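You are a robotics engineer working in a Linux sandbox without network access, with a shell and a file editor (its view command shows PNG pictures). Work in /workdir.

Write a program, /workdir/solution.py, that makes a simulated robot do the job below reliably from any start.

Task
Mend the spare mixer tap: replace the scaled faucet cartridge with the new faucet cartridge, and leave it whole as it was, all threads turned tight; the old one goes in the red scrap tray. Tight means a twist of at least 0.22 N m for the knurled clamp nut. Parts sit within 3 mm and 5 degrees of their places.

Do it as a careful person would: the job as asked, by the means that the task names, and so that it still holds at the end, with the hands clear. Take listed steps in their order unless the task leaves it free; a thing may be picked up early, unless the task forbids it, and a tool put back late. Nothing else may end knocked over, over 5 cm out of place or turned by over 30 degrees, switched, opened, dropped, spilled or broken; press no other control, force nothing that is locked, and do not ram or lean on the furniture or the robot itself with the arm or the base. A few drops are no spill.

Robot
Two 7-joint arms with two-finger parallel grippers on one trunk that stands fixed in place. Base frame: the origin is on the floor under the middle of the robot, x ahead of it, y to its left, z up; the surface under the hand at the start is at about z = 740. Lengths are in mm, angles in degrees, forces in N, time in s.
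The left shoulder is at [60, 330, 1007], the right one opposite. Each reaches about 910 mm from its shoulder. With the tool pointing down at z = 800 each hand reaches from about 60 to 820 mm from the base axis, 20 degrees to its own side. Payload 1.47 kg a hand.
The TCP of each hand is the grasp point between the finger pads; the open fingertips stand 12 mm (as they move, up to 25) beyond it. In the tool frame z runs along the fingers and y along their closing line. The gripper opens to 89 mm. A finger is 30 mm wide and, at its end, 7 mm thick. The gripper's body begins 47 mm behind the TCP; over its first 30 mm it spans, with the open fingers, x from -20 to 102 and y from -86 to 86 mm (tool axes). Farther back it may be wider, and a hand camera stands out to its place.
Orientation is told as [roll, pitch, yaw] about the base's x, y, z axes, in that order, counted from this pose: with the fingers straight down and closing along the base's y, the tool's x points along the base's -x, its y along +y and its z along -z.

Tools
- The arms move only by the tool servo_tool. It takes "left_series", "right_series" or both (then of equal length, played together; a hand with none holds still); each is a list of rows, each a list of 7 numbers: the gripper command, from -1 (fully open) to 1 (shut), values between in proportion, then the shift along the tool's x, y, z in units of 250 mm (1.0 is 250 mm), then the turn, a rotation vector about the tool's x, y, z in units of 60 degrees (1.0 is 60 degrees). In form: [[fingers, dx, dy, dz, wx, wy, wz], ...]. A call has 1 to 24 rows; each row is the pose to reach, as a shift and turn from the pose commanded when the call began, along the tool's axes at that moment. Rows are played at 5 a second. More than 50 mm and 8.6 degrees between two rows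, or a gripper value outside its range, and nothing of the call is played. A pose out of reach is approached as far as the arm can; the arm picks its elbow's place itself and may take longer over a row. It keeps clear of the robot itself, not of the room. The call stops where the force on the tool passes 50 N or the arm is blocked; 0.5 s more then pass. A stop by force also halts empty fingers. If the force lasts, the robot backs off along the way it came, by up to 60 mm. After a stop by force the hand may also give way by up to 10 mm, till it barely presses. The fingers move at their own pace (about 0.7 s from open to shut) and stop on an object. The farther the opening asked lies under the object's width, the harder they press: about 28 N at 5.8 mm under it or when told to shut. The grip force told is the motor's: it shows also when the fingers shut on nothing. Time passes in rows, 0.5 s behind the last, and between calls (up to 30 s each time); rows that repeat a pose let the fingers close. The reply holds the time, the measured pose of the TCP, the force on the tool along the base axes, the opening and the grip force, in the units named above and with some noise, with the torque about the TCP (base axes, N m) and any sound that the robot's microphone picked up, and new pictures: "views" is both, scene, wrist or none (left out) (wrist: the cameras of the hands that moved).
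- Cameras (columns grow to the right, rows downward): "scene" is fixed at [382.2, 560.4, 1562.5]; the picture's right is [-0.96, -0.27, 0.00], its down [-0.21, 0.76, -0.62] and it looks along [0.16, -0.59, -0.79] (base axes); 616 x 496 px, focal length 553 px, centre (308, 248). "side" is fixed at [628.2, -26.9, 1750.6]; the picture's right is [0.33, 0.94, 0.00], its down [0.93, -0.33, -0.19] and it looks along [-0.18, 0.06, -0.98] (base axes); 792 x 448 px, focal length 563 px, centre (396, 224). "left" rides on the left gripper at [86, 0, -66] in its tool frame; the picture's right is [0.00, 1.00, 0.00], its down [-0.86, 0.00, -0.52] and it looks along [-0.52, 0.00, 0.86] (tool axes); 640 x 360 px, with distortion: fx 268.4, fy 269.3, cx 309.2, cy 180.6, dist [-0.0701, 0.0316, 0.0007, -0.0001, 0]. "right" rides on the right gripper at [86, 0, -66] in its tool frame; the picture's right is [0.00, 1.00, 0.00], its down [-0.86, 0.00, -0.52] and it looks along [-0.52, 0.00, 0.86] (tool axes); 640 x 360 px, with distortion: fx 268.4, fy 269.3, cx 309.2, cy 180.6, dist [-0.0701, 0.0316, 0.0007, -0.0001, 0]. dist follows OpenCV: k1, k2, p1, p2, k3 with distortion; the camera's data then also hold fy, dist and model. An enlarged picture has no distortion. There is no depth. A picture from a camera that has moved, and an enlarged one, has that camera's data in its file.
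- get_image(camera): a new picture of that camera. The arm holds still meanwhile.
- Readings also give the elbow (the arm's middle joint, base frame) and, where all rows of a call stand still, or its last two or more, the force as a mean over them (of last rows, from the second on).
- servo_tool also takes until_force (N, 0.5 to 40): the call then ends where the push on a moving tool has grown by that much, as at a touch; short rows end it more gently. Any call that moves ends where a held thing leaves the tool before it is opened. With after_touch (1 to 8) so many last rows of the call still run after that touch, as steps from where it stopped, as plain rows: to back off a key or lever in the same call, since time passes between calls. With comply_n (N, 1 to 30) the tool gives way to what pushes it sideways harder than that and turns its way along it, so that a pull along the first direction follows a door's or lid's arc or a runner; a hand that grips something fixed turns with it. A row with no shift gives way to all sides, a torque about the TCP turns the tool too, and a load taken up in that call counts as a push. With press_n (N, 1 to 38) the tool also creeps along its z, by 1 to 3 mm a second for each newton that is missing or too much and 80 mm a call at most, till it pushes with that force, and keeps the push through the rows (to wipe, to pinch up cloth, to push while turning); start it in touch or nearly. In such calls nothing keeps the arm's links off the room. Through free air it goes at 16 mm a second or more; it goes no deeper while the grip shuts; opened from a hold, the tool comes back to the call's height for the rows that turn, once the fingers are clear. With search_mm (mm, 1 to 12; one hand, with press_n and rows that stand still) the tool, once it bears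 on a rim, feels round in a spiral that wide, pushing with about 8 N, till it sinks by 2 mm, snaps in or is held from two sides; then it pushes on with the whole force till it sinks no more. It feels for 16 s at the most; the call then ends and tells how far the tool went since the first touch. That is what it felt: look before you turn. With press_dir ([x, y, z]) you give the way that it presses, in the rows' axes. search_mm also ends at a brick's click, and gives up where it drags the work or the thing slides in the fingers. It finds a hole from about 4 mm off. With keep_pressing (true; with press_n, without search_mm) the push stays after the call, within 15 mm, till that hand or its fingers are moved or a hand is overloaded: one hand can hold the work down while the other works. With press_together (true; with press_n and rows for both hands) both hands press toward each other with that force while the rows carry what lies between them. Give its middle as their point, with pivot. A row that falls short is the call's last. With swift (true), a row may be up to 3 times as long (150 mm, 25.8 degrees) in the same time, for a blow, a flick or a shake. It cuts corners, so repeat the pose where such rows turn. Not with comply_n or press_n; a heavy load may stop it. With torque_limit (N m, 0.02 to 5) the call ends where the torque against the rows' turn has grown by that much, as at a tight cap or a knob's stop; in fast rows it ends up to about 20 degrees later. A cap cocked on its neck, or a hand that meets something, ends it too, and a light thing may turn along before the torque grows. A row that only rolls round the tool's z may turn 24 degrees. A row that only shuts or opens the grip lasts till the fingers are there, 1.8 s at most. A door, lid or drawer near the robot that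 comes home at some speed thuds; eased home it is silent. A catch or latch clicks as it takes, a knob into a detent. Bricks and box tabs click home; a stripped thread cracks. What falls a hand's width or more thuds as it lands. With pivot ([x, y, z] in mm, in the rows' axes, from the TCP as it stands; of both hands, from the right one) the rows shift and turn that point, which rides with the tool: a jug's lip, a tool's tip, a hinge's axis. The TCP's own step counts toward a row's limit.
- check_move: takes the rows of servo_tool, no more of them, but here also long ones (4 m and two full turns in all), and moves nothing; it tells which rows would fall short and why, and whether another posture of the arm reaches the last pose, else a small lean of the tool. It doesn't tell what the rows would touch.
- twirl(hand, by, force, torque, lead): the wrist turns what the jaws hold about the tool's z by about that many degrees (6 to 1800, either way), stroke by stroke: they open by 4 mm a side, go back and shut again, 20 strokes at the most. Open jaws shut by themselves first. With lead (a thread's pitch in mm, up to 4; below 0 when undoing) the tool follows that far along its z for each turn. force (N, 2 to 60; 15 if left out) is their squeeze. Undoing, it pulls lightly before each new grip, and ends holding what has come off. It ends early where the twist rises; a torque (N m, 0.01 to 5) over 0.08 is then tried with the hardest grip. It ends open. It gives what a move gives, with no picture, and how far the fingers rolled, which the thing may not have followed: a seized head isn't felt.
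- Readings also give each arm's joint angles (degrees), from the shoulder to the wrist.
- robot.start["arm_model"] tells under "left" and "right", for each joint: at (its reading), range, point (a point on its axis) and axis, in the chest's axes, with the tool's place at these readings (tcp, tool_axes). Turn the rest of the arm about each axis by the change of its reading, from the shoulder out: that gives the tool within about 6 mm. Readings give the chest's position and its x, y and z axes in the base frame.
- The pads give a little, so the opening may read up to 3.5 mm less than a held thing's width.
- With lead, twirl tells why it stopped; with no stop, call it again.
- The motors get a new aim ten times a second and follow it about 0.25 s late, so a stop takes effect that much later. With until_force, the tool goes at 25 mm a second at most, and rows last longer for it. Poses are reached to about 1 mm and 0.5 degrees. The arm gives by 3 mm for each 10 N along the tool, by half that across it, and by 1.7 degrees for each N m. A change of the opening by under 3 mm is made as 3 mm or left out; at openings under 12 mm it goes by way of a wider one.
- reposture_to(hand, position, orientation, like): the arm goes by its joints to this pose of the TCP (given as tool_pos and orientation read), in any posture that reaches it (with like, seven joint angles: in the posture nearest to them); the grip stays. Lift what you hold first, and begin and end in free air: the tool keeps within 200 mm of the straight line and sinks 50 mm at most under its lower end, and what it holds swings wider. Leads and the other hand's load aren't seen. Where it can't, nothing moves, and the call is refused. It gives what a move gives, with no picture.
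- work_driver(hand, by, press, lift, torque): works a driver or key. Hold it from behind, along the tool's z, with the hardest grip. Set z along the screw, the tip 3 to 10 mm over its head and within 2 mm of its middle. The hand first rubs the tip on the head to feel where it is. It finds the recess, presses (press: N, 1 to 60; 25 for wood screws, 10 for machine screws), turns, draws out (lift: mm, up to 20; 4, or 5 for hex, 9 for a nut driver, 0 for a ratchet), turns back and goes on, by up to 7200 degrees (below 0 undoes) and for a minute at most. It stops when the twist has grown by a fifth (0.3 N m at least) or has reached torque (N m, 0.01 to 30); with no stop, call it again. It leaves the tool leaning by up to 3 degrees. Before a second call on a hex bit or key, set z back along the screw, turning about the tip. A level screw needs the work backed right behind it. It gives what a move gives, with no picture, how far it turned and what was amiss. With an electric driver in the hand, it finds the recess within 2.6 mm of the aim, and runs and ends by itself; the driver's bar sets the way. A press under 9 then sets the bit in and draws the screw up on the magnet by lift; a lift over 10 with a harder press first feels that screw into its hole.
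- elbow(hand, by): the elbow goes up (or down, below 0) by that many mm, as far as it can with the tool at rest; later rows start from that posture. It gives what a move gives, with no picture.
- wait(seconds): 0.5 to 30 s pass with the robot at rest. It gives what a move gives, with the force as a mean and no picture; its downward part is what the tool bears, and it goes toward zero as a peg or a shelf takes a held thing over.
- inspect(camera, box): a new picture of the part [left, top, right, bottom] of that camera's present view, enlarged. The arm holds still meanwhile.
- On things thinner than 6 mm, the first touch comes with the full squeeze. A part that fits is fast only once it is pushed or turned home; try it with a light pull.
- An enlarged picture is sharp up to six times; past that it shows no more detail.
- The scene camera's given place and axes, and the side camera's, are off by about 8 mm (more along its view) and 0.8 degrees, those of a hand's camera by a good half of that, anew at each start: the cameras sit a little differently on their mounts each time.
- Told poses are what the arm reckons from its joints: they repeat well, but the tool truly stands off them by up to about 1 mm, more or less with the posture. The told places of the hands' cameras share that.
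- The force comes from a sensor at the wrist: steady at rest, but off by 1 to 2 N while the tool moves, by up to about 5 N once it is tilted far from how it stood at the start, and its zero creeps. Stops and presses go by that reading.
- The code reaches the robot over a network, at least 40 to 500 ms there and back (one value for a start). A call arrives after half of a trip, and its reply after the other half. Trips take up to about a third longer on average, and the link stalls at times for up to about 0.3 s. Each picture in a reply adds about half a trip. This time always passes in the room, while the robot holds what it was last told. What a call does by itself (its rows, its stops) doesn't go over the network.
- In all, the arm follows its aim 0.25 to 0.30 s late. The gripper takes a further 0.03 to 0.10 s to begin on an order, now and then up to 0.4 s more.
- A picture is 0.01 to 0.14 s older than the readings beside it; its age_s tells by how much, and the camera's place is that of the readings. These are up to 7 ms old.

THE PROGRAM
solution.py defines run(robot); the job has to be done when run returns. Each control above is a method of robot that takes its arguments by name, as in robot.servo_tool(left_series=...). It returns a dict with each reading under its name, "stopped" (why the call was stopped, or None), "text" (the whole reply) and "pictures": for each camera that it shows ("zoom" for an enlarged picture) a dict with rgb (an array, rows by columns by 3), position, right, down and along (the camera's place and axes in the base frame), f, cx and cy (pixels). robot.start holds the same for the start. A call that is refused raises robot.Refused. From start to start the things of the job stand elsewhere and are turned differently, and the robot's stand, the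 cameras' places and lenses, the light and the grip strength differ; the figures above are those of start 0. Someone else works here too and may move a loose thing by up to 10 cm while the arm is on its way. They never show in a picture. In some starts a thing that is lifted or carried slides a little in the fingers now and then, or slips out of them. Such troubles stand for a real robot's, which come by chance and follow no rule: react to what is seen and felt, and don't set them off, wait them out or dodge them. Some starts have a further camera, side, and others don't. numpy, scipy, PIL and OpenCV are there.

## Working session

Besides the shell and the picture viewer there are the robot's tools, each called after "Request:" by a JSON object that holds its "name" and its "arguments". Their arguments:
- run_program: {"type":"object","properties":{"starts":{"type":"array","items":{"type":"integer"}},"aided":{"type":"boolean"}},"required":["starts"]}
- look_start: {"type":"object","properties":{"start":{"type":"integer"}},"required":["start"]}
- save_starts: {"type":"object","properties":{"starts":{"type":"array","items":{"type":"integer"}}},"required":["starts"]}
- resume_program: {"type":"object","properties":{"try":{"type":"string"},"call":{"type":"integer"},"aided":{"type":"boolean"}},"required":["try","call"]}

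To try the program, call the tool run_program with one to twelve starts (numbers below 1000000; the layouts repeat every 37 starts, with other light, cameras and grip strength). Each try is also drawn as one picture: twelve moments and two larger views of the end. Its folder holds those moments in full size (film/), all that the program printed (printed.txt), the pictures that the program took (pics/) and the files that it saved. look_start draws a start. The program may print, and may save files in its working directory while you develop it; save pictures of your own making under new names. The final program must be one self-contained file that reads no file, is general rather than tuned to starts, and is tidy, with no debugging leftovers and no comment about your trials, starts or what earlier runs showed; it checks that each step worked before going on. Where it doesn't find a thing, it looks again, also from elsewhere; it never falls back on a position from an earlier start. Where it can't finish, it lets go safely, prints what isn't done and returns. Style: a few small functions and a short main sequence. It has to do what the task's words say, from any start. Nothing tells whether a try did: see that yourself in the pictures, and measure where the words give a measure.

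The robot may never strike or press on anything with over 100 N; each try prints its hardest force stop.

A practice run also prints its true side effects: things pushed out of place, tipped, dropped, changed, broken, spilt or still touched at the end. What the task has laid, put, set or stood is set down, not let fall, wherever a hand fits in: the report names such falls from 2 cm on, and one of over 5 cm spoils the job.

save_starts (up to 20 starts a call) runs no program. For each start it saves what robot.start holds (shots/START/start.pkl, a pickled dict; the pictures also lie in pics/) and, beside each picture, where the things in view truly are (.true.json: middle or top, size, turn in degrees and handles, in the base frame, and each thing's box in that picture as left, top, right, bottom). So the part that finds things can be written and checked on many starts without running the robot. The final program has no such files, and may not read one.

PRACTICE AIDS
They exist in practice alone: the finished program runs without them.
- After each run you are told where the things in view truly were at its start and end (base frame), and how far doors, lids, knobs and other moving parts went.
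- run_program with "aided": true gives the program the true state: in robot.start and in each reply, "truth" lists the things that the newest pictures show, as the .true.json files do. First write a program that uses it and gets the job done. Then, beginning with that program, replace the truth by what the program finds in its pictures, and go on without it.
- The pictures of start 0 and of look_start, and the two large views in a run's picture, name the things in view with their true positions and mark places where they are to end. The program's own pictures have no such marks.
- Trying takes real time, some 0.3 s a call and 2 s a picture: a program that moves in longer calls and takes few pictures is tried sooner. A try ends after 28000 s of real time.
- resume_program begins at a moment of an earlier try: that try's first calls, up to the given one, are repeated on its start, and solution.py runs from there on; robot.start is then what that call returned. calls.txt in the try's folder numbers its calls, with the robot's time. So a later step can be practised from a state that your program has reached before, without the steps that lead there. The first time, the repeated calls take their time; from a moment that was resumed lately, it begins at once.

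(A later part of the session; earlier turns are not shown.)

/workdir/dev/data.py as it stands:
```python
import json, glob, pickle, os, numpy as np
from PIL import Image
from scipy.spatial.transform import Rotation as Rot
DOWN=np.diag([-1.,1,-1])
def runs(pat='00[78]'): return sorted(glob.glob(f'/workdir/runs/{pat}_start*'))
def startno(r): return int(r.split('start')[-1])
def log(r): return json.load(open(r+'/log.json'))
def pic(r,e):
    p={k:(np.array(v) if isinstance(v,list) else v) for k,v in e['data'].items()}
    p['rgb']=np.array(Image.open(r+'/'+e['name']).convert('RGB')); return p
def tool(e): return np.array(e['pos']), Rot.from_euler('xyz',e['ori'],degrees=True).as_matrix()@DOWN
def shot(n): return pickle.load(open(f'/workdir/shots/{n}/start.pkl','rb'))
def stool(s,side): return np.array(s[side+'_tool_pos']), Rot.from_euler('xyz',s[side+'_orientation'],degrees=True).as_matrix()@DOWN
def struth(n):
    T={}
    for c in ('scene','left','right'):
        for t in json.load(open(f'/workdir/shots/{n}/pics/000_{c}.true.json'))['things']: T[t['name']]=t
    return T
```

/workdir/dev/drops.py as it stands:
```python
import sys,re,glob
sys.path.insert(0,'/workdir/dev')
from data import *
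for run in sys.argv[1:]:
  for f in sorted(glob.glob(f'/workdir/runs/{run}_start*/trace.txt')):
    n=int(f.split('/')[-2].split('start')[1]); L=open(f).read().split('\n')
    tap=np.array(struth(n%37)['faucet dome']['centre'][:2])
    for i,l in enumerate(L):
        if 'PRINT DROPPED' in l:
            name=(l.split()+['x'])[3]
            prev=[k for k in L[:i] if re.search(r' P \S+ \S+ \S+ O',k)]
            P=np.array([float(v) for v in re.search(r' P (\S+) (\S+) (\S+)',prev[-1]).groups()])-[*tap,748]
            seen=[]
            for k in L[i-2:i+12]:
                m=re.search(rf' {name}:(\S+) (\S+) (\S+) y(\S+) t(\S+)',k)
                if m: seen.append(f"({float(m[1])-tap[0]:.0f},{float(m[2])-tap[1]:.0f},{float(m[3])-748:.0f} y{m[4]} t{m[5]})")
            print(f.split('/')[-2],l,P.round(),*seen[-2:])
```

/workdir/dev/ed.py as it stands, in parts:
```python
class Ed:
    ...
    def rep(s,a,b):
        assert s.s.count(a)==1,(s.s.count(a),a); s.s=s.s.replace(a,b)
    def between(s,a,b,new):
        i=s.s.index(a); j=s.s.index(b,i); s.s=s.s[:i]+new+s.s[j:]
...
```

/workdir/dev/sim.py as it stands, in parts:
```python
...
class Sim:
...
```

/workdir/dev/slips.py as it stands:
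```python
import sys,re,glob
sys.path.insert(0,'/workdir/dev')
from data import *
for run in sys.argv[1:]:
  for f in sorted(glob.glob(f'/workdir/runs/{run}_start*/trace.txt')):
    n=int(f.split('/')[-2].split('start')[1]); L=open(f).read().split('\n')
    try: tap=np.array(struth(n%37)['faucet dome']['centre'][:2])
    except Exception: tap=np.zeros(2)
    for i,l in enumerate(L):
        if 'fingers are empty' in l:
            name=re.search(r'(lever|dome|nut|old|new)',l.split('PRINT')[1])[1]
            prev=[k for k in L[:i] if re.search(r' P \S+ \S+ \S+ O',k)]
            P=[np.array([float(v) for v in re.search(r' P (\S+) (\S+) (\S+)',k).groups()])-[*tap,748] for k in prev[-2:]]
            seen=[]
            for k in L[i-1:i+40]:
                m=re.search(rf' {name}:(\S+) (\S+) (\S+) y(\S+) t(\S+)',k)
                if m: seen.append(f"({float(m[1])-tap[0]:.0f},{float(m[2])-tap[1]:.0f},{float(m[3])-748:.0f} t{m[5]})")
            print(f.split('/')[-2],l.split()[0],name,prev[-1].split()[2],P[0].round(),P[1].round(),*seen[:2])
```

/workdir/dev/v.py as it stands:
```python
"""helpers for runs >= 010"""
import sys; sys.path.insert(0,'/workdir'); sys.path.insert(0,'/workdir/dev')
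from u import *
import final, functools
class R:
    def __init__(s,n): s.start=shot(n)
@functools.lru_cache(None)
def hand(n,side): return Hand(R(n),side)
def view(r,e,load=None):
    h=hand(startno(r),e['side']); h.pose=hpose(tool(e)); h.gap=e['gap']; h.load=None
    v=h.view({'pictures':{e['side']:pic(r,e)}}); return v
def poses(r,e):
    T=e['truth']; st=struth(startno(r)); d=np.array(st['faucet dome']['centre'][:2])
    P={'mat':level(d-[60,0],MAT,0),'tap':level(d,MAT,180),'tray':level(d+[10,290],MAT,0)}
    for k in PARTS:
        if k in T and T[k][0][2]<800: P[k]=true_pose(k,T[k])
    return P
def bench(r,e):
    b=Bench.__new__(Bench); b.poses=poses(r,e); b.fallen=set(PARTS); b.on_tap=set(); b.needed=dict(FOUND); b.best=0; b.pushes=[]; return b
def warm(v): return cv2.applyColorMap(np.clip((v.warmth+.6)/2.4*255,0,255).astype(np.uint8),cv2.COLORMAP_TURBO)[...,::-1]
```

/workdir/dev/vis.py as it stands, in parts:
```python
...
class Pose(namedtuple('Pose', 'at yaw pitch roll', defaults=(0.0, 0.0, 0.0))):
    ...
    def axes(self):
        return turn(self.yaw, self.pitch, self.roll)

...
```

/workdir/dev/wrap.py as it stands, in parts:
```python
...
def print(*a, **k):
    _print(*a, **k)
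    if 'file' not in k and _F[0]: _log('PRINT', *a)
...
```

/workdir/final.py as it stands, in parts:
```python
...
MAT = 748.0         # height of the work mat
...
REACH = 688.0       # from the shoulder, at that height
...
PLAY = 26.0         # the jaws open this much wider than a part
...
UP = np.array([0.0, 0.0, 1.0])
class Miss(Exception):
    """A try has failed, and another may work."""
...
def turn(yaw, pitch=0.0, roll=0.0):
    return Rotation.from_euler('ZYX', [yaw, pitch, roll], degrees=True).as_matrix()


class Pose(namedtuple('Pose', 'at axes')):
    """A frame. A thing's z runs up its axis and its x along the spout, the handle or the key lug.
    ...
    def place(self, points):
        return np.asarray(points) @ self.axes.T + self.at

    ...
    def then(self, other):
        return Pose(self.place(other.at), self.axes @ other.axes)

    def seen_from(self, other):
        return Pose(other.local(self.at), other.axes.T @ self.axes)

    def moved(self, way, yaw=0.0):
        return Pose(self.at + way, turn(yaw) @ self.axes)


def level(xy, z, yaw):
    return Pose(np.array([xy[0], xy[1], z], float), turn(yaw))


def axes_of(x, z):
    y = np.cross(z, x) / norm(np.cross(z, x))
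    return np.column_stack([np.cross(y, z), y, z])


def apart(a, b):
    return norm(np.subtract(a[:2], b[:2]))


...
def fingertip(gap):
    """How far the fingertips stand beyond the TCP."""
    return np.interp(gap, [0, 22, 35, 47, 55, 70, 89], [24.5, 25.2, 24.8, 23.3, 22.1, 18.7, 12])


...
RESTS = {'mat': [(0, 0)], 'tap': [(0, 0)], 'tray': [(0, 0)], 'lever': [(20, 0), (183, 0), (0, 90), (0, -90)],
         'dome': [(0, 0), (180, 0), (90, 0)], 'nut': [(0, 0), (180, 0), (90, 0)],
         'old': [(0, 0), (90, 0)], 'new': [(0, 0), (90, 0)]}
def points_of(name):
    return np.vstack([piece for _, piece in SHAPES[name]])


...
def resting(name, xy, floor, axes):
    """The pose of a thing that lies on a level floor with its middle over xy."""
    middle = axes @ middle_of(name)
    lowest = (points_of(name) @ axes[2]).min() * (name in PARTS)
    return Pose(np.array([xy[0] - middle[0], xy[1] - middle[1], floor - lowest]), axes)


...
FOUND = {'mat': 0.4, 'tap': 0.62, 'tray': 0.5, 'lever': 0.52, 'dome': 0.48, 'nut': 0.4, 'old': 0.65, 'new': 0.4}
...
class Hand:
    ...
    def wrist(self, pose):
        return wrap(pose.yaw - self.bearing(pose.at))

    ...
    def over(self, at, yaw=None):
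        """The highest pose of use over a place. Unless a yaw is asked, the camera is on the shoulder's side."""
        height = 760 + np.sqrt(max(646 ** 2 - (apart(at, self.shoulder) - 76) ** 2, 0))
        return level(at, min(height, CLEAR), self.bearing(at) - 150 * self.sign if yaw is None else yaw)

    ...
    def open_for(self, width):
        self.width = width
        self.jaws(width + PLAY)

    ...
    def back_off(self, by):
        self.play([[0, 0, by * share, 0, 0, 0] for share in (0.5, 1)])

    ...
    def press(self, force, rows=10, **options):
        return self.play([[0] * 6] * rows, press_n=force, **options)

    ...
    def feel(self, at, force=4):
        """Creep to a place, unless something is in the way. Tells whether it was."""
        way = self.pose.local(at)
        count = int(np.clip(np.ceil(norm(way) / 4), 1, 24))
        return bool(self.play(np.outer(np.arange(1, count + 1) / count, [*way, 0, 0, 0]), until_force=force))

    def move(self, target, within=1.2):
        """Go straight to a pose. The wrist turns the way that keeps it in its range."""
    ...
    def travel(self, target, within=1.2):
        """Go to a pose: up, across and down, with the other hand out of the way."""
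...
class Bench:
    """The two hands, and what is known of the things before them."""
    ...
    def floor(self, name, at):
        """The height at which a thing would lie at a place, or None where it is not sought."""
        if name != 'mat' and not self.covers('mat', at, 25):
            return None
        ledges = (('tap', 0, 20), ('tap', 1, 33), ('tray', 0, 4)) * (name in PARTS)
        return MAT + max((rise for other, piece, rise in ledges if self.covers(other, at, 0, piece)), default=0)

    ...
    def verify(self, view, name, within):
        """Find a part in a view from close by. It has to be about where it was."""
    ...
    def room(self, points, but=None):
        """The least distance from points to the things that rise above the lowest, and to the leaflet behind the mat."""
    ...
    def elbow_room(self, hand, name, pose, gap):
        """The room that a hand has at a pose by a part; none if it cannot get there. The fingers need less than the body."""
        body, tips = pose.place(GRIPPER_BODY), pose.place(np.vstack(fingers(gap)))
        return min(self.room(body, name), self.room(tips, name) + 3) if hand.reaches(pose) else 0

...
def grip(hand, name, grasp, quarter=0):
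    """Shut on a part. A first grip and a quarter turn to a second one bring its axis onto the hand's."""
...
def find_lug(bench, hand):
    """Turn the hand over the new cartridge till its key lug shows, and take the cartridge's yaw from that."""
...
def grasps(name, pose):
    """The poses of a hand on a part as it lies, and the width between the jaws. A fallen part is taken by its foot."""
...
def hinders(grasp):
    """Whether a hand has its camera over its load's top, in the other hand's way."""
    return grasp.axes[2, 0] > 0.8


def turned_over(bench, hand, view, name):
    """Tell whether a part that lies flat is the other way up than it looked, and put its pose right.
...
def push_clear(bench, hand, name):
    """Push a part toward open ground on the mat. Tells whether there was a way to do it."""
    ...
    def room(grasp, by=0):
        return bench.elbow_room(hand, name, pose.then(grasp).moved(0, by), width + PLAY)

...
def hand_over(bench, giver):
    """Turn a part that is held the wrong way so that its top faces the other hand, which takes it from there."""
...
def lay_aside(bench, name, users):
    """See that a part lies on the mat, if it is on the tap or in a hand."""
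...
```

```bash
cd /workdir; python dev/drops.py 012 013 015 016 | cut -c1-170; python dev/slips.py 011 012 013 015 016 | cut -c1-200
```

```text
012_start11 [41.6] PRINT DROPPED [ -72. -211.  222.]
012_start11 [224.1] PRINT DROPPED [ -99. -260.  222.]
012_start11 [445.9] PRINT DROPPED [ -77. -115.  221.]
012_start11 [567.6] PRINT DROPPED [ -90. -217.  222.]
012_start11 [638.7] PRINT DROPPED [-97. 171. 222.]
012_start2 [33.1] PRINT DROPPED [  0.  -1. 214.]
012_start4 [33.3] PRINT DROPPED [-15. -50. 222.]
012_start4 [415.6] PRINT DROPPED [  3. -60. 222.]
012_start4 [723.1] PRINT DROPPED [  3. -59. 222.]
012_start5 [422.8] PRINT DROPPED [  0.   1. 222.]
012_start5 [618.6] PRINT DROPPED [  0.  -0. 222.]
012_start5 [790.5] PRINT DROPPED [-17.  95. 222.]
012_start6 [72.6] PRINT DROPPED [  57. -193.  135.]
012_start6 [222.0] PRINT DROPPED [-57. -77. 222.]
012_start6 [321.3] PRINT DROPPED [  0.   2. 206.]
012_start6 [652.2] PRINT DROPPED [-67. -92. 222.]
012_start6 [735.7] PRINT DROPPED [  1.  35. 222.]
012_start8 [32.8] PRINT DROPPED [ -4.   0. 222.]
012_start9 [50.3] PRINT DROPPED [ -66. -158.  223.]
012_start9 [177.2] PRINT DROPPED [-45. -94. 222.]
012_start9 [266.3] PRINT DROPPED [-38. -93. 222.]
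012_start9 [469.5] PRINT DROPPED [  0.   0. 222.]
013_start0 [35.6] PRINT DROPPED lever off across .9 [  28. -294.  223.] (14,-167,14 y-122 t51) (9,-177,9 y-121 t20)
013_start1 [50.1] PRINT DROPPED lever off across .7 [ -62. -184.  222.] (-89,-114,15 y63 t162) (-87,-110,12 y64 t177)
013_start13 [50.2] PRINT DROPPED lever off across .8 [ -39. -225.  222.] (-72,-165,13 y87 t174) (-72,-164,12 y87 t177)
013_start13 [348.9] PRINT DROPPED nut on across .6 [-61. -98. 222.] (-66,-134,14 y-84 t164)
013_start15 [453.7] PRINT DROPPED dome on across 1 [  1.  -0. 223.] (0,0,122 y-41 t0)
013_start17 [176.4] PRINT DROPPED nut off across .3 [  3. -93. 222.] (-1,-139,8 y-49 t180)
013_start17 [661.6] PRINT DROPPED lever on across .8 [ -8. -44. 222.] (-82,-99,35 y25 t123) (-101,-103,15 y75 t104)
013_start2 [33.4] PRINT DROPPED lever off rise .5 [ -1.   0. 215.] (-91,140,35 y127 t144) (-113,143,12 y125 t177)
013_start2 [335.1] PRINT DROPPED nut on across .95 [  2. -12. 222.] (24,-105,23 y13 t135)
013_start3 [198.3] PRINT DROPPED old off across .5 [-66. 149. 222.] (-110,117,18 y-48 t90)
013_start3 [520.1] PRINT DROPPED lever on across .3 [  25. -238.  221.] (-41,-311,12 y95 t177)
013_start4 [74.3] PRINT DROPPED dome off across .5 [   6. -148.  222.] (6,-150,16 y-7 t0)
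013_start5 [182.1] PRINT DROPPED old off across .6 [-78. 180. 222.] (-28,174,17 y-104 t90)
013_start6 [66.1] PRINT DROPPED lever off across .45 [-56.  82. 223.] (7,77,46 y-133 t154) (3,96,34 y131 t105)
013_start9 [48.9] PRINT DROPPED lever off across .6 [ -31. -195.  222.] (-36,-163,13 y72 t176) (-36,-163,12 y72 t177)
013_start9 [96.8] PRINT DROPPED dome off across .35 [ -24. -107.  221.] (-29,-122,25 y0 t2)
015_start0 [34.8] PRINT DROPPED lever off across .3 [  8. -97. 222.] (62,-170,15 y-135 t104)
015_start0 [370.6] PRINT DROPPED nut on across .9 [-10.  19. 222.] (-77,111,21 y-80 t144) (-76,112,20 y-80 t146)
015_start1 [37.2] PRINT DROPPED lever off across .4 [ -20. -138.  222.] (-48,-132,9 y-104 t20)
015_start13 [197.5] PRINT DROPPED old off across .1 [-13.  17. 222.] (-183,87,18 y-180 t90) (-458,76,-730 y172 t90)
015_start15 [335.2] PRINT DROPPED nut on across .75 [  7. -50. 222.] (37,-163,8 y26 t180)
015_start17 [174.3] PRINT DROPPED nut off across .3 [  3. -93. 222.] (1,-141,8 y-32 t180)
015_start17 [645.7] PRINT DROPPED lever on across .8 [-10. -43. 222.] (90,-195,11 y162 t85) (86,-173,11 y-87 t179)
015_start2 [33.7] PRINT DROPPED lever off rise .5 [ -0.  -1. 216.] (-30,1,126 y-90 t66)
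015_start2 [435.6] PRINT DROPPED nut on across .8 [  1. -54. 222.] (-8,-58,41 y116 t0)
015_start3 [78.7] PRINT DROPPED dome off across .15 [-18.  28. 223.] (73,93,28 y59 t97) (73,91,27 y58 t95)
015_start4 [154.3] PRINT DROPPED nut off across .15 [  5. -26. 222.] (-63,-339,26 y-37 t99) (-25,-373,8 y-96 t180)
015_start4 [734.7] PRINT DROPPED lever on across .9 [-16.  20. 222.] (-127,237,15 y144 t147) (-120,232,12 y144 t177)
015_start5 [187.8] PRINT DROPPED old off across .2 [-26.  61. 221.] (-75,62,39 y97 t90)
015_start6 [66.4] PRINT DROPPED lever off across .45 [-56.  82. 222.] (36,125,16 y-69 t100) (36,124,15 y-72 t104)
015_start6 [218.8] PRINT DROPPED nut off across .5 [-66. -92. 222.] (-66,-92,30 y89 t0)
015_start7 [32.8] PRINT DROPPED lever off across .2 [  7. -67. 222.] (110,-44,24 y-80 t157)
015_start9 [78.2] PRINT DROPPED dome off across .25 [-26. -47. 222.] (-138,-211,17 y3 t176) (-137,-209,16 y2 t180)
015_start9 [617.1] PRINT DROPPED lever on across .6 [ -20. -131.  223.] (-132,-148,14 y-18 t157) (-137,-146,12 y-18 t177)
016_start0 [154.6] PRINT DROPPED nut off lift .5 [ -1.  -0. 168.] (-1,-1,120 y33 t0)
016_start0 [512.1] PRINT DROPPED lever on across .8 [  8. -66. 223.] (101,10,13 y42 t91) (101,12,11 y63 t88)
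016_start1 [161.3] PRINT DROPPED nut off lift .3 [  0.  -1. 161.] (0,0,120 y30 t0)
016_start1 [207.7] PRINT DROPPED nut off lift .9 [ -0.   0. 184.] (0,1,120 y-45 t0)
016_start13 [197.5] PRINT DROPPED old off across .25 [-33.  44. 222.] (-83,47,39 y-94 t90)
016_start13 [646.0] PRINT DROPPED dome on across .7 [-45. -97. 222.] (-46,-170,17 y95 t176) (-46,-171,16 y95 t180)
016_start15 [156.4] PRINT DROPPED nut off across .2 [-22.  37. 222.] (-166,132,15 y-83 t162) (-172,131,8 y-57 t180)
016_start15 [729.9] PRINT DROPPED lever on across .85 [  3. -26. 221.] (16,-140,15 y152 t1)
016_start17 [174.7] PRINT DROPPED nut off lift .7 [ -1.   1. 176.] (0,0,120 y35 t0)
016_start17 [267.0] PRINT DROPPED old off lift .5 [  0.   1. 181.] (2,0,120 y-90 t0)
016_start17 [573.8] PRINT DROPPED dome on across .9 [ -9.  -4. 230.] (-4,-1,139 y-87 t17)
016_start2 [33.9] PRINT DROPPED lever off rise .5 [  1.  -0. 215.] (-24,-120,30 y-154 t28) (-28,-118,18 y-164 t3)
016_start2 [331.8] PRINT DROPPED nut on across .8 [  6. -49. 221.] (71,-94,19 y117 t29) (71,-93,19 y118 t29)
016_start3 [134.5] PRINT DROPPED dome off across .15 [-17.  26. 222.] (-133,217,17 y-84 t180) (-133,217,16 y-84 t180)
016_start3 [693.4] PRINT DROPPED lever on across .75 [ 20. -96. 197.] (-29,-123,25 y40 t145) (-27,-120,23 y46 t157)
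016_start4 [149.1] PRINT DROPPED nut off lift 1 [  0.   0. 188.] (0,0,120 y23 t0)
016_start4 [335.3] PRINT DROPPED nut on across 1 [  0.   0. 221.] (0,1,120 y-59 t0)
016_start5 [177.1] PRINT DROPPED old off across .2 [-26.  48. 222.] (-25,49,69 y-4 t0)
016_start6 [70.3] PRINT DROPPED lever off across .45 [-55.  82. 222.] (-88,160,15 y81 t101) (-85,140,12 y95 t177)
016_start6 [216.5] PRINT DROPPED nut off across .5 [-67. -92. 222.] (-66,-92,30 y88 t0)
016_start7 [33.0] PRINT DROPPED lever off across .3 [  10. -101.  222.] (37,-227,9 y-4 t20)
016_start7 [146.5] PRINT DROPPED nut off lift .6 [  0.   0. 173.] (0,0,120 y27 t0)
016_start9 [76.8] PRINT DROPPED dome off across .2 [-22. -38. 222.] (-116,-268,35 y48 t74) (-85,-337,24 y2 t145)
016_start9 [160.7] PRINT DROPPED nut off lift .15 [ -0.  -1. 153.] (0,0,120 y30 t0)
011_start15 [309.3] old fetch/hand_over/rise/move [-179.  190.   35.] [-178.  190.  222.] (-95,222,16 t101) (-98,221,16 t90)
011_start16 [71.7] dome lay_aside/put_down/travel/move [  1.   1. 222.] [ -67. -318.  223.] (-64,-300,16 t0)
011_start19 [238.2] dome rise/move [ -0.  -0. 169.] [ -1.  -1. 223.] (13,1,137 t37)
011_start3 [275.9] new set_on/travel/rise/move [-116. -222.   78.] [-117. -222.  199.] (-116,-224,36 t0) (-115,-224,36 t1)
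012_start12 [130.4] lever put_down/travel/rise/move [-88. 296. 384.] [-88. 296. 296.] (-27,160,18 t124) (-41,158,12 t177)
012_start14 [32.9] lever lay_aside/put_down/travel/move [ -1.  -1. 221.] [-110. -211.  221.] (-82,-201,13 t176) (-82,-201,12 t177)
012_start14 [205.0] dome fetch/hand_over/move [-122.  316.  222.] [-136.  198.  270.] (-114,249,18 t173) (-116,247,16 t180)
012_start14 [634.5] nut fetch/hand_over/rise/move [-136.  318.   25.] [-135.  319.  214.] (-158,322,8 t180) (-158,321,8 t180)
012_start14 [696.4] nut fetch/hand_over/rise/move [-158.  320.   25.] [-158.  320.  198.] (-176,314,8 t180)
012_start15 [76.7] dome lay_aside/put_down/travel/move [  28. -319.  222.] [  28. -320.   95.] (43,-306,16 t0)
012_start19 [325.8] new lay_aside/put_down/travel/stroke [-131.  216.  222.] [-130.  216.  222.] (-131,215,36 t0) (-129,215,36 t0)
012_start5 [29.3] lever lay_aside/put_down/travel/move [  1.   1. 222.] [-30. -58. 222.] (-136,-52,48 t107) (-129,-98,15 t104)
012_start5 [105.5] lever put_down/travel/rise/move [-103.  277.  312.] [-104.  276.  231.] (-82,194,13 t176) (-82,194,12 t177)
012_start5 [260.6] lever put_down/travel/rise/move [-154.  215.   31.] [-154.  216.  207.] (-170,153,12 t177) (-170,153,13 t176)
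012_start5 [284.6] lever fetch/hand_over/rise/move [-136.  156.   27.] [-136.  156.  103.] (-169,153,12 t177) (-169,154,13 t173)
012_start5 [314.6] lever fetch/hand_over/rise/move [-135.  154.   28.] [-135.  153.   93.] (-168,162,12 t177) (-168,163,13 t176)
012_start5 [339.8] lever fetch/hand_over/rise/move [-134.  159.   27.] [-135.  159.   92.] (-166,176,12 t177) (-165,176,13 t177)
012_start7 [452.6] lever set_on/travel/rise/move [  12. -335.   31.] [  12. -335.  174.] (-3,-322,9 t20) (-7,-319,210 t6)
013_start2 [500.8] nut put_down/travel/rise/move [ -5.  -2. 188.] [ -5.  -2. 222.] (-4,-2,128 t180)
013_start3 [552.4] lever fetch/hand_over/rise/move [  -7. -306.   41.] [  -7. -306.  201.] (-43,-310,12 t177) (-44,-310,12 t177)
013_start4 [139.9] nut remove/lay_aside/take_off/feel [  0.   1. 140.] [  0.   0. 168.] (0,0,120 t0) (3,1,174 t7)
013_start7 [41.9] lever put_down/put_down/travel/move [  22. -235.  223.] [  26. -270.  222.] (108,-191,12 t11) (107,-193,11 t13)
015_start1 [155.8] nut feel/let_go/open_for/jaws [ -0.   0. 162.] [ -0.   0. 162.] (0,1,120 t0) (-1,1,123 t0)
015_start3 [296.7] old stroke/let_go/open_for/jaws [-110.  177.  223.] [-110.  177.  223.] (-110,176,36 t0) (-111,175,36 t1)
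015_start4 [36.4] lever move/let_go/open_for/jaws [-106. -332.  101.] [-106. -332.  101.] (-121,-322,9 t20)
015_start7 [429.9] old stroke/let_go/open_for/jaws [-108.  178.  222.] [-108.  179.  222.] (-106,180,36 t1) (-105,180,36 t0)
016_start1 [329.6] new stroke/let_go/open_for/jaws [  18. -212.  222.] [  18. -212.  222.] (19,-211,36 t1) (19,-212,180 t1)
016_start15 [74.4] dome move/let_go/open_for/jaws [  30. -314.  221.] [  30. -313.  221.]
016_start2 [732.6] dome stroke/let_go/open_for/jaws [ -73. -322.  222.] [ -73. -322.  222.] (-154,-348,16 t180) (-153,-347,17 t180)
016_start3 [32.9] lever feel/let_go/open_for/jaws [ -2.   1. 198.] [ -2.   1. 198.] (-30,-2,126 t66) (-30,-2,167 t66)
016_start3 [101.2] dome feel/let_go/open_for/jaws [ -0.  -0. 165.] [ -1.  -0. 165.] (0,-1,122 t0) (0,0,122 t0)
016_start5 [149.0] nut move/let_go/open_for/jaws [-107.  177.  222.] [-108.  177.  222.] (-168,134,25 t90)
```

```bash
cd /workdir; cat > dev/v18.py <<'E'
from v import *
from sim import Sim
def tips_at(tips,yaw,lean,gap): return Pose(tips+abs(lean)/4*UP,turn(yaw,lean)).then(level((0,0),fingertip(gap),0))
L=[(1,'lever',(-87,-110,12),64,177),(17,'lever',(-101,-103,15),75,104),(2,'nut',(24,-105,23),13,135),(6,'lever',(3,96,34),131,105),(9,'dome',(-29,-122,25),0,2),
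(0,'nut',(-76,112,20),-80,146),(1,'lever',(-48,-132,9),-104,20),(2,'nut',(-8,-58,41),116,0),(3,'dome',(73,91,27),58,95),(5,'old',(-75,62,39),97,90),(6,'lever',(36,124,15),-72,104),
(6,'nut',(-66,-92,30),89,0),(7,'lever',(110,-44,24),-80,157),(0,'lever',(101,12,11),63,88),(13,'old',(-83,47,39),-94,90),(15,'lever',(16,-140,15),152,1),(2,'lever',(-28,-118,18),-164,3),(2,'nut',(71,-93,19),118,29),
(3,'lever',(-27,-120,23),46,157),(5,'old',(-25,49,69),-4,0),(8,'lever',(-63,-50,30),166,20),(8,'lever',(-43,-67,32),161,20)]
for n,name,c,yaw,tilt in L:
    s=Sim(n); b=Bench(s); b.poses={k:s.P[k] for k in('mat','tap','tray')}; order=['lever','dome','nut','old']; b.on_tap=set(order[order.index(name)+1:])
    w=min(b.hands,key=lambda h:max(apart(b.poses['tap'].at,h.shoulder),REACH-25)); xy=b.poses['tap'].at[:2]+c[:2]
    rest=min(RESTS[name],key=lambda r:abs(max(abs(r[0]),abs(r[1]))-tilt))
    out=[]
    for y in ([yaw-90] if name=='lever' and rest[0] in(20,) else [yaw+90] if name=='lever' and rest[0]==183 else [yaw-90,yaw,yaw+45]):
        p=resting(name,xy,b.floor(name,xy) or MAT,turn(y,*rest)); b.poses[name]=p
        h=w if apart(p.at,w.shoulder)<=max(REACH+10,apart(p.at,w.other.shoulder)) else w.other
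        G,wd=grasps(name,p); rm=max(b.elbow_room(h,name,p.then(g),wd+PLAY) for g in G)
        lr=[max(b.elbow_room(h,name,tips_at(p.then(g).place(-fingertip(wd)*UP),p.then(g).yaw,l,wd),wd+PLAY) for g in G for l in ls) for ls in([0],[-20,20],[-30,30])]
        out.append(f'straight {rm:4.0f} touch {b.room(p.place(points_of(name)),name):3.0f} lean {np.round(lr).astype(int)}')
    print(n,name,c,rest,' | '.join(out))
E
cd dev; python v18.py
```

```text
1 lever (-87, -110, 12) (183, 0) straight   28 touch   2 lean [28 57 19]
17 lever (-101, -103, 15) (0, 90) straight    3 touch  13 lean [3 3 3] | straight    8 touch   0 lean [ 8 11 15] | straight    0 touch   3 lean [ 0 14 19]
2 nut (24, -105, 23) (180, 0) straight    6 touch   0 lean [ 6  3 10] | straight    6 touch   0 lean [ 6  3 10] | straight    6 touch   0 lean [ 6  3 10]
6 lever (3, 96, 34) (0, 90) straight    0 touch   0 lean [0 3 3] | straight   -0 touch   0 lean [0 0 0] | straight    3 touch   0 lean [3 3 1]
9 dome (-29, -122, 25) (0, 0) straight   14 touch   0 lean [14 18 21] | straight   14 touch   0 lean [14 18 21] | straight   14 touch   0 lean [14 18 21]
0 nut (-76, 112, 20) (180, 0) straight   11 touch   0 lean [11 13 14] | straight   11 touch  -0 lean [11 13 14] | straight   11 touch  -0 lean [11 13 14]
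1 lever (-48, -132, 9) (20, 0) straight    3 touch  15 lean [ 7  9 11]
2 nut (-8, -58, 41) (0, 0) straight    6 touch   6 lean [ 6 21 24] | straight    6 touch   6 lean [ 6 21 24] | straight    6 touch   6 lean [ 6 21 24]
3 dome (73, 91, 27) (90, 0) straight    0 touch  -0 lean [0 0 3] | straight    0 touch   0 lean [0 0 0] | straight    0 touch   0 lean [0 0 0]
5 old (-75, 62, 39) (90, 0) straight    0 touch  12 lean [0 0 0] | straight   -0 touch   6 lean [ 0  9 10] | straight    0 touch   8 lean [0 0 0]
6 lever (36, 124, 15) (0, 90) straight   -3 touch  20 lean [-3  6  9] | straight   17 touch   0 lean [17 23 19] | straight   20 touch  11 lean [20 36 29]
6 nut (-66, -92, 30) (0, 0) straight   13 touch  19 lean [13 26 30] | straight   13 touch  19 lean [13 26 30] | straight   13 touch  19 lean [13 26 30]
7 lever (110, -44, 24) (183, 0) straight    0 touch -41 lean [0 0 0]
0 lever (101, 12, 11) (0, 90) straight   -8 touch -23 lean [-8  0  0] | straight    0 touch -19 lean [0 0 0] | straight    0 touch  -5 lean [0 0 0]
13 old (-83, 47, 39) (90, 0) straight    0 touch   9 lean [0 0 0] | straight   12 touch   0 lean [12 18 18] | straight    2 touch  -0 lean [ 2 12 13]
15 lever (16, -140, 15) (20, 0) straight   26 touch  -0 lean [46 50 52]
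2 lever (-28, -118, 18) (20, 0) straight   21 touch   0 lean [34 37 39]
2 nut (71, -93, 19) (0, 0) straight    0 touch  -0 lean [0 3 3] | straight    0 touch  -0 lean [0 3 3] | straight    0 touch  -0 lean [0 3 3]
3 lever (-27, -120, 23) (183, 0) straight    4 touch  -0 lean [ 4 23  3]
5 old (-25, 49, 69) (0, 0) straight    5 touch   3 lean [5 6 7] | straight    5 touch   3 lean [5 6 7] | straight    3 touch   3 lean [3 3 4]
8 lever (-63, -50, 30) (20, 0) straight   -0 touch   0 lean [ 7 13 18]
8 lever (-43, -67, 32) (20, 0) straight    0 touch   0 lean [21 25 29]
```

```bash
cd /workdir; cat dev/ed.py; cat > tmp/e1.py <<'E'
import sys; sys.path.insert(0,'/workdir/dev')
from ed import Ed
with Ed() as e:
    e.rep('''GRIPPER_BODY = np.vstack(''','''def leaning(tips, yaw, lean, gap):
    """The pose of a hand with its fingertips at a place. One that leans is raised, to keep their corners as high."""
    return Pose(tips + abs(lean) / 4 * UP, turn(yaw, lean)).then(level((0, 0), fingertip(gap), 0))


GRIPPER_BODY = np.vstack(''')
    e.between('''        """The pose in which the load is set down at a place."""''','''    def press(self''','''        """The pose in which the load is set down at a place: the way to lie that is nearest to how it is held."""
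        up = max((turn(0, *rest)[2] for rest in RESTS[self.load]), key=lambda up: up @ self.grasp.axes[:, 2])
        return resting(self.load, at, floor, self.over(at).axes @ axes_of(self.grasp.axes[:, 0], up).T)

''')
    e.rep('''            self.move(self.over(self.pose.at), 6)
        top =''','''            self.move(self.over(self.pose.at), 6)
        elif self.pose.upright < 0.98:
            self.back_off(50)
        top =''')
    e.rep('''        self.pushes = []                                    # from where the part that is wanted has been pushed
''','''        self.attempts = []                                  # from where a part that is hemmed in has been tried
''')
    e.rep('''        self.poses[name] = pose
        if score > FOUND[name]:
            self.needed[name] = FOUND[name]
        return True
''','''        self.poses[name] = pose
        return True
''')
    e.rep('''    return [level(tips, tips[2] + fingertip(width), yaw + by).seen_from(pose) for by in turns], width''',
          '''    return [leaning(tips, yaw + by, 0, width).seen_from(pose) for by in turns], width''')
    e.between('''        tips = np.array([at[0], at[1], height + lean / 4])''','''def push_clear''','''        if drags or bottom < height + lean / 4 < top - 5:
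            start = leaning(np.array([at[0], at[1], height]), yaw, lean, 0)
            room = min(bench.elbow_room(hand, name, start.moved(by * way), 0) for by in (0, 35, 70))
            tried = sum(norm(start.at - earlier) < 18 for earlier in bench.attempts)
            if room > 4:
                yield (start, way, drags), min(room, 15) - 0.25 * lean - (40 if drags else 0.7 * (height - bottom)) - 25 * tried


''')
    e.rep("bench.pushes.append(start.at)","bench.attempts.append(start.at)")
    e.between('''def pick_up(''','''def put_down''','''def choose_grasp(bench, hand, name):
    """Gives the best grasp on a loose part, a quarter turn that is free there, and whether the part lies in the open.
    One that is hemmed in is tried with a leaning hand and pushed, by turns."""
    pose = bench.poses[name]
    choices, width = grasps(name, pose)

    def room(grasp, by=0):
        return bench.elbow_room(hand, name, pose.then(grasp).moved(0, by), width + PLAY)

    def swing(grasp, by=0):
        return hand.wrist(pose.then(grasp).moved(0, by)) - hand.wrist(hand.pose)
    grasp = max(choices, key=lambda grasp: min(room(grasp), 20) - 0.02 * abs(swing(grasp)) - 12 * hinders(grasp))
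    if room(grasp) > 4 and (name not in bench.fallen or bench.room(pose.place(points_of(name)), name) > 3):
        quarters = (q for q in (90, -90) if len(choices) > 2 and abs(swing(grasp, q) - swing(grasp)) < 100
                    and min(room(grasp, q / 2), room(grasp, q)) > 8)
        return grasp, next(quarters, 0), True
    choices = [leaning(straight.place(-fingertip(width) * UP), straight.yaw, lean, width).seen_from(pose)
               for straight in map(pose.then, choices) for lean in (0, 20, -20)]
    grasp = max(choices, key=lambda grasp: min(room(grasp), 15) + 5 * pose.then(grasp).upright)
    if (room(grasp) < 1 or len(bench.attempts) % 2) and push_clear(bench, hand, name):
        raise Miss('it had to be pushed clear')
    if room(grasp) < 1:
        raise Miss('there is no room to take it')
    bench.attempts.append(pose.then(grasp).at)
    return grasp, 0, False


def pick_up(bench, hand, name, checked=False):
    """Take a loose part, looking at it again on the way down. Tells whether it is held squarely."""
    if name == 'new' and bench.poses[name].upright > 0.8:
        find_lug(bench, hand)
    pose = bench.poses[name]
    grasp, quarter, square = choose_grasp(bench, hand, name)
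    width = grasps(name, pose)[1]
    hand.open_for(width)
    hand.travel(pose.then(grasp).moved(45 * UP), 3)
    view = hand.view()
    target = bench.verify(view, name, 15).then(grasp)
    if name in bench.fallen and square and not checked and turned_over(bench, hand, view, name):
        return pick_up(bench, hand, name, True)
    hand.open_for(width)
    hand.move(target.moved(45 * UP), 2)
    if hand.feel(target.at, 5) and hand.pose.at[2] > target.at[2] + 3:
        raise Miss('the fingers met something')
    if bench.failures % 3 < 2:      # now and then the look from above has to do, as a shiny part may mirror other colours
        hand.move(bench.verify(hand.view(), name, 6).then(grasp))
    grip(hand, name, grasp, quarter)
    del bench.poses[name]
    bench.attempts, bench.needed[name] = [], FOUND[name]
    return square


''')
    e.rep('''def grip(hand, name, grasp, quarter=0):''','''def grip(hand, name, grasp, quarter):''')
    e.between('''        pick_up(bench, finder, name)
''','''        lay_aside(bench, name, [hand])
    raise Miss('cannot get hold''','''        square = pick_up(bench, finder, name)
        right_way = finder.grasp.upright > 0.8 or name == 'old'
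        if square and right_way and finder is hand:
            return
        if square and not right_way and not hinders(finder.grasp):
            hand_over(bench, finder)
''')
E
python tmp/e1.py; diff dev/final_run017.py final.py | head -220; grep -n "pushes" final.py dev/*.py | cut -c1-140
```

```text
class Ed:
    def __init__(s,f='/workdir/final.py'): s.f=f; s.s=open(f).read()
    def rep(s,a,b):
        assert s.s.count(a)==1,(s.s.count(a),a); s.s=s.s.replace(a,b)
    def between(s,a,b,new):
        i=s.s.index(a); j=s.s.index(b,i); s.s=s.s[:i]+new+s.s[j:]
    def __enter__(s): return s
    def __exit__(s,t,*a):
        if t is None: open(s.f,'w').write(s.s)
128a129,133
> def leaning(tips, yaw, lean, gap):
>     """The pose of a hand with its fingertips at a place. One that leans is raised, to keep their corners as high."""
>     return Pose(tips + abs(lean) / 4 * UP, turn(yaw, lean)).then(level((0, 0), fingertip(gap), 0))
> 
> 
426,428c431,433
<         """The pose in which the load is set down at a place."""
<         tipped = turn(0, *RESTS[self.load][0]) if self.grasp.upright > 0.8 else np.eye(3)
<         return resting(self.load, at, floor, self.over(at).axes @ self.grasp.axes.T @ tipped)
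---
>         """The pose in which the load is set down at a place: the way to lie that is nearest to how it is held."""
>         up = max((turn(0, *rest)[2] for rest in RESTS[self.load]), key=lambda up: up @ self.grasp.axes[:, 2])
>         return resting(self.load, at, floor, self.over(at).axes @ axes_of(self.grasp.axes[:, 0], up).T)
477a483,484
>         elif self.pose.upright < 0.98:
>             self.back_off(50)
517c524
<         self.pushes = []                                    # from where the part that is wanted has been pushed
---
>         self.attempts = []                                  # from where a part that is hemmed in has been tried
561,562d567
<         if score > FOUND[name]:
<             self.needed[name] = FOUND[name]
649c654
< def grip(hand, name, grasp, quarter=0):
---
> def grip(hand, name, grasp, quarter):
688c693
<     return [level(tips, tips[2] + fingertip(width), yaw + by).seen_from(pose) for by in turns], width
---
>     return [leaning(tips, yaw + by, 0, width).seen_from(pose) for by in turns], width
726,728c731,732
<         tips = np.array([at[0], at[1], height + lean / 4])
<         if drags or bottom < tips[2] < top - 5:
<             start = Pose(tips, turn(yaw, lean)).then(level((0, 0), fingertip(0), 0))
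---
>         if drags or bottom < height + lean / 4 < top - 5:
>             start = leaning(np.array([at[0], at[1], height]), yaw, lean, 0)
730c734
<             tried = sum(norm(start.at - earlier) < 18 for earlier in bench.pushes)
---
>             tried = sum(norm(start.at - earlier) < 18 for earlier in bench.attempts)
732c736
<                 yield (start, way, drags), min(room, 15) - 0.1 * lean - (40 if drags else 0.7 * (tips[2] - bottom)) - 25 * tried
---
>                 yield (start, way, drags), min(room, 15) - 0.25 * lean - (40 if drags else 0.7 * (height - bottom)) - 25 * tried
749c753
<     bench.pushes.append(start.at)
---
>     bench.attempts.append(start.at)
763,766c767,769
< def pick_up(bench, hand, name, sure=False):
<     """Take a loose part, looking at it again on the way down."""
<     if name == 'new' and bench.poses[name].upright > 0.8:
<         find_lug(bench, hand)
---
> def choose_grasp(bench, hand, name):
>     """Gives the best grasp on a loose part, a quarter turn that is free there, and whether the part lies in the open.
>     One that is hemmed in is tried with a leaning hand and pushed, by turns."""
776,777c779,786
<     cramped = room(grasp) < 4 or (name in bench.fallen and bench.room(pose.place(points_of(name)), name) < 3)
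<     if (room(grasp) < 1 or (cramped and len(bench.pushes) < 3)) and push_clear(bench, hand, name):
---
>     if room(grasp) > 4 and (name not in bench.fallen or bench.room(pose.place(points_of(name)), name) > 3):
>         quarters = (q for q in (90, -90) if len(choices) > 2 and abs(swing(grasp, q) - swing(grasp)) < 100
>                     and min(room(grasp, q / 2), room(grasp, q)) > 8)
>         return grasp, next(quarters, 0), True
>     choices = [leaning(straight.place(-fingertip(width) * UP), straight.yaw, lean, width).seen_from(pose)
>                for straight in map(pose.then, choices) for lean in (0, 20, -20)]
>     grasp = max(choices, key=lambda grasp: min(room(grasp), 15) + 5 * pose.then(grasp).upright)
>     if (room(grasp) < 1 or len(bench.attempts) % 2) and push_clear(bench, hand, name):
781,782c790,800
<     quarters = [q for q in (90, -90) if len(choices) > 2 and abs(swing(grasp, q) - swing(grasp)) < 100
<                 and min(room(grasp, q / 2), room(grasp, q)) > 8]
---
>     bench.attempts.append(pose.then(grasp).at)
>     return grasp, 0, False
> 
> 
> def pick_up(bench, hand, name, checked=False):
>     """Take a loose part, looking at it again on the way down. Tells whether it is held squarely."""
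>     if name == 'new' and bench.poses[name].upright > 0.8:
>         find_lug(bench, hand)
>     pose = bench.poses[name]
>     grasp, quarter, square = choose_grasp(bench, hand, name)
>     width = grasps(name, pose)[1]
787c805
<     if name in bench.fallen and not sure and turned_over(bench, hand, view, name):
---
>     if name in bench.fallen and square and not checked and turned_over(bench, hand, view, name):
795c813
<     grip(hand, name, grasp, *quarters[:1])
---
>     grip(hand, name, grasp, quarter)
797c815,816
<     bench.pushes = []
---
>     bench.attempts, bench.needed[name] = [], FOUND[name]
>     return square
994,996c1013,1015
<         pick_up(bench, finder, name)
<         fit_for_use = finder.grasp.upright > 0.8 or name == 'old'
<         if fit_for_use and finder is hand:
---
>         square = pick_up(bench, finder, name)
>         right_way = finder.grasp.upright > 0.8 or name == 'old'
>         if square and right_way and finder is hand:
998c1017
<         if not fit_for_use and not hinders(finder.grasp):
---
>         if square and not right_way and not hinders(finder.grasp):
final.py:411:        """Shut on a part, and give way to it if it pushes from the side."""
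final.py:722:def pushes_along(bench, hand, name, way):
final.py:741:    pose, pushes = bench.poses[name], []
final.py:749:            pushes += [(push, gain + merit) for push, merit in pushes_along(bench, hand, name, way)]
final.py:750:    if not pushes:
final.py:752:    start, way, drags = best_of(pushes)[0]
dev/final_ctx4.py:373:        """Shut on a part, and give way to it if it pushes from the side."""
dev/final_ctx5a.py:390:        """Shut on a part, and give way to it if it pushes from the side."""
dev/final_ctx6a.py:397:        """Shut on a part, and give way to it if it pushes from the side."""
dev/final_ctx7a.py:396:        """Shut on a part, and give way to it if it pushes from the side."""
dev/final_ctx7a.py:692:    pose, pushes = bench.poses[name], []
dev/final_ctx7a.py:703:                pushes += [((start, way), gain + min(room, 15) - 0.1 * (lean + tips))] * bool(room > 4)
dev/final_ctx7a.py:704:    if pushes:
dev/final_ctx7a.py:705:        start, way = best_of(pushes)[0]
dev/final_ctx8a.py:406:        """Shut on a part, and give way to it if it pushes from the side."""
dev/final_ctx8a.py:517:        self.pushes = []                                    # from where the part that is wanted has been pushed
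dev/final_ctx8a.py:713:def pushes_along(bench, hand, name, way):
dev/final_ctx8a.py:724:            tried = sum(norm(start.at - earlier) < 18 for earlier in bench.pushes)
dev/final_ctx8a.py:731:    pose, pushes = bench.poses[name], []
dev/final_ctx8a.py:739:            pushes += [((start, way), gain + merit) for start, merit in pushes_along(bench, hand, name, way)]
dev/final_ctx8a.py:740:    if not pushes:
dev/final_ctx8a.py:742:    start, way = best_of(pushes)[0]
dev/final_ctx8a.py:743:    bench.pushes.append(start.at)
dev/final_ctx8a.py:766:    may_lean = name in bench.fallen and bench.room(pose.place(points_of(name)), name) < 3 and len(bench.pushes) < 3
dev/final_ctx8a.py:786:    bench.pushes = []
dev/final_run014.py:405:        """Shut on a part, and give way to it if it pushes from the side."""
dev/final_run014.py:516:        self.pushes = []                                    # from where the part that is wanted has been pushed
dev/final_run014.py:712:def pushes_along(bench, hand, name, way):
dev/final_run014.py:723:            tried = sum(norm(start.at - earlier) < 18 for earlier in bench.pushes)
dev/final_run014.py:730:    pose, pushes = bench.poses[name], []
dev/final_run014.py:738:            pushes += [((start, way), gain + merit) for start, merit in pushes_along(bench, hand, name, way)]
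dev/final_run014.py:739:    if not pushes:
dev/final_run014.py:741:    start, way = best_of(pushes)[0]
dev/final_run014.py:742:    bench.pushes.append(start.at)
dev/final_run014.py:765:    may_lean = name in bench.fallen and bench.room(pose.place(points_of(name)), name) < 3 and len(bench.pushes) < 3
dev/final_run014.py:785:    bench.pushes = []
dev/final_run016.py:406:        """Shut on a part, and give way to it if it pushes from the side."""
dev/final_run016.py:517:        self.pushes = []                                    # from where the part that is wanted has been pushed
dev/final_run016.py:715:def pushes_along(bench, hand, name, way):
dev/final_run016.py:728:            tried = sum(norm(start.at - earlier) < 18 for earlier in bench.pushes)
dev/final_run016.py:735:    pose, pushes = bench.poses[name], []
dev/final_run016.py:743:            pushes += [(push, gain + merit) for push, merit in pushes_along(bench, hand, name, way)]
dev/final_run016.py:744:    if not pushes:
dev/final_run016.py:746:    start, way, drags = best_of(pushes)[0]
dev/final_run016.py:747:    bench.pushes.append(start.at)
dev/final_run016.py:775:    if (room(grasp) < 1 or (cramped and len(bench.pushes) < 3)) and push_clear(bench, hand, name):
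dev/final_run016.py:795:    bench.pushes = []
dev/final_run017.py:406:        """Shut on a part, and give way to it if it pushes from the side."""
dev/final_run017.py:517:        self.pushes = []                                    # from where the part that is wanted has been pushed
dev/final_run017.py:717:def pushes_along(bench, hand, name, way):
dev/final_run017.py:730:            tried = sum(norm(start.at - earlier) < 18 for earlier in bench.pushes)
dev/final_run017.py:737:    pose, pushes = bench.poses[name], []
dev/final_run017.py:745:            pushes += [(push, gain + merit) for push, merit in pushes_along(bench, hand, name, way)]
dev/final_run017.py:746:    if not pushes:
dev/final_run017.py:748:    start, way, drags = best_of(pushes)[0]
dev/final_run017.py:749:    bench.pushes.append(start.at)
dev/final_run017.py:777:    if (room(grasp) < 1 or (cramped and len(bench.pushes) < 3)) and push_clear(bench, hand, name):
dev/final_run017.py:797:    bench.pushes = []
dev/mc.py:23:        b.poses[name]=p; res='fail'; p0=p; b.pushes=[]
dev/mc.py:27:            rm=max(b.elbow_room(h,name,p.then(g),wd+PLAY) for g in G); lean=b.room(p.place(points_of(name)),name)<3 and len(b.p
dev/v.py:19:    b=Bench.__new__(Bench); b.poses=poses(r,e); b.fallen=set(PARTS); b.on_tap=set(); b.needed=dict(FOUND); b.best=0; b.pushes=[]
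```

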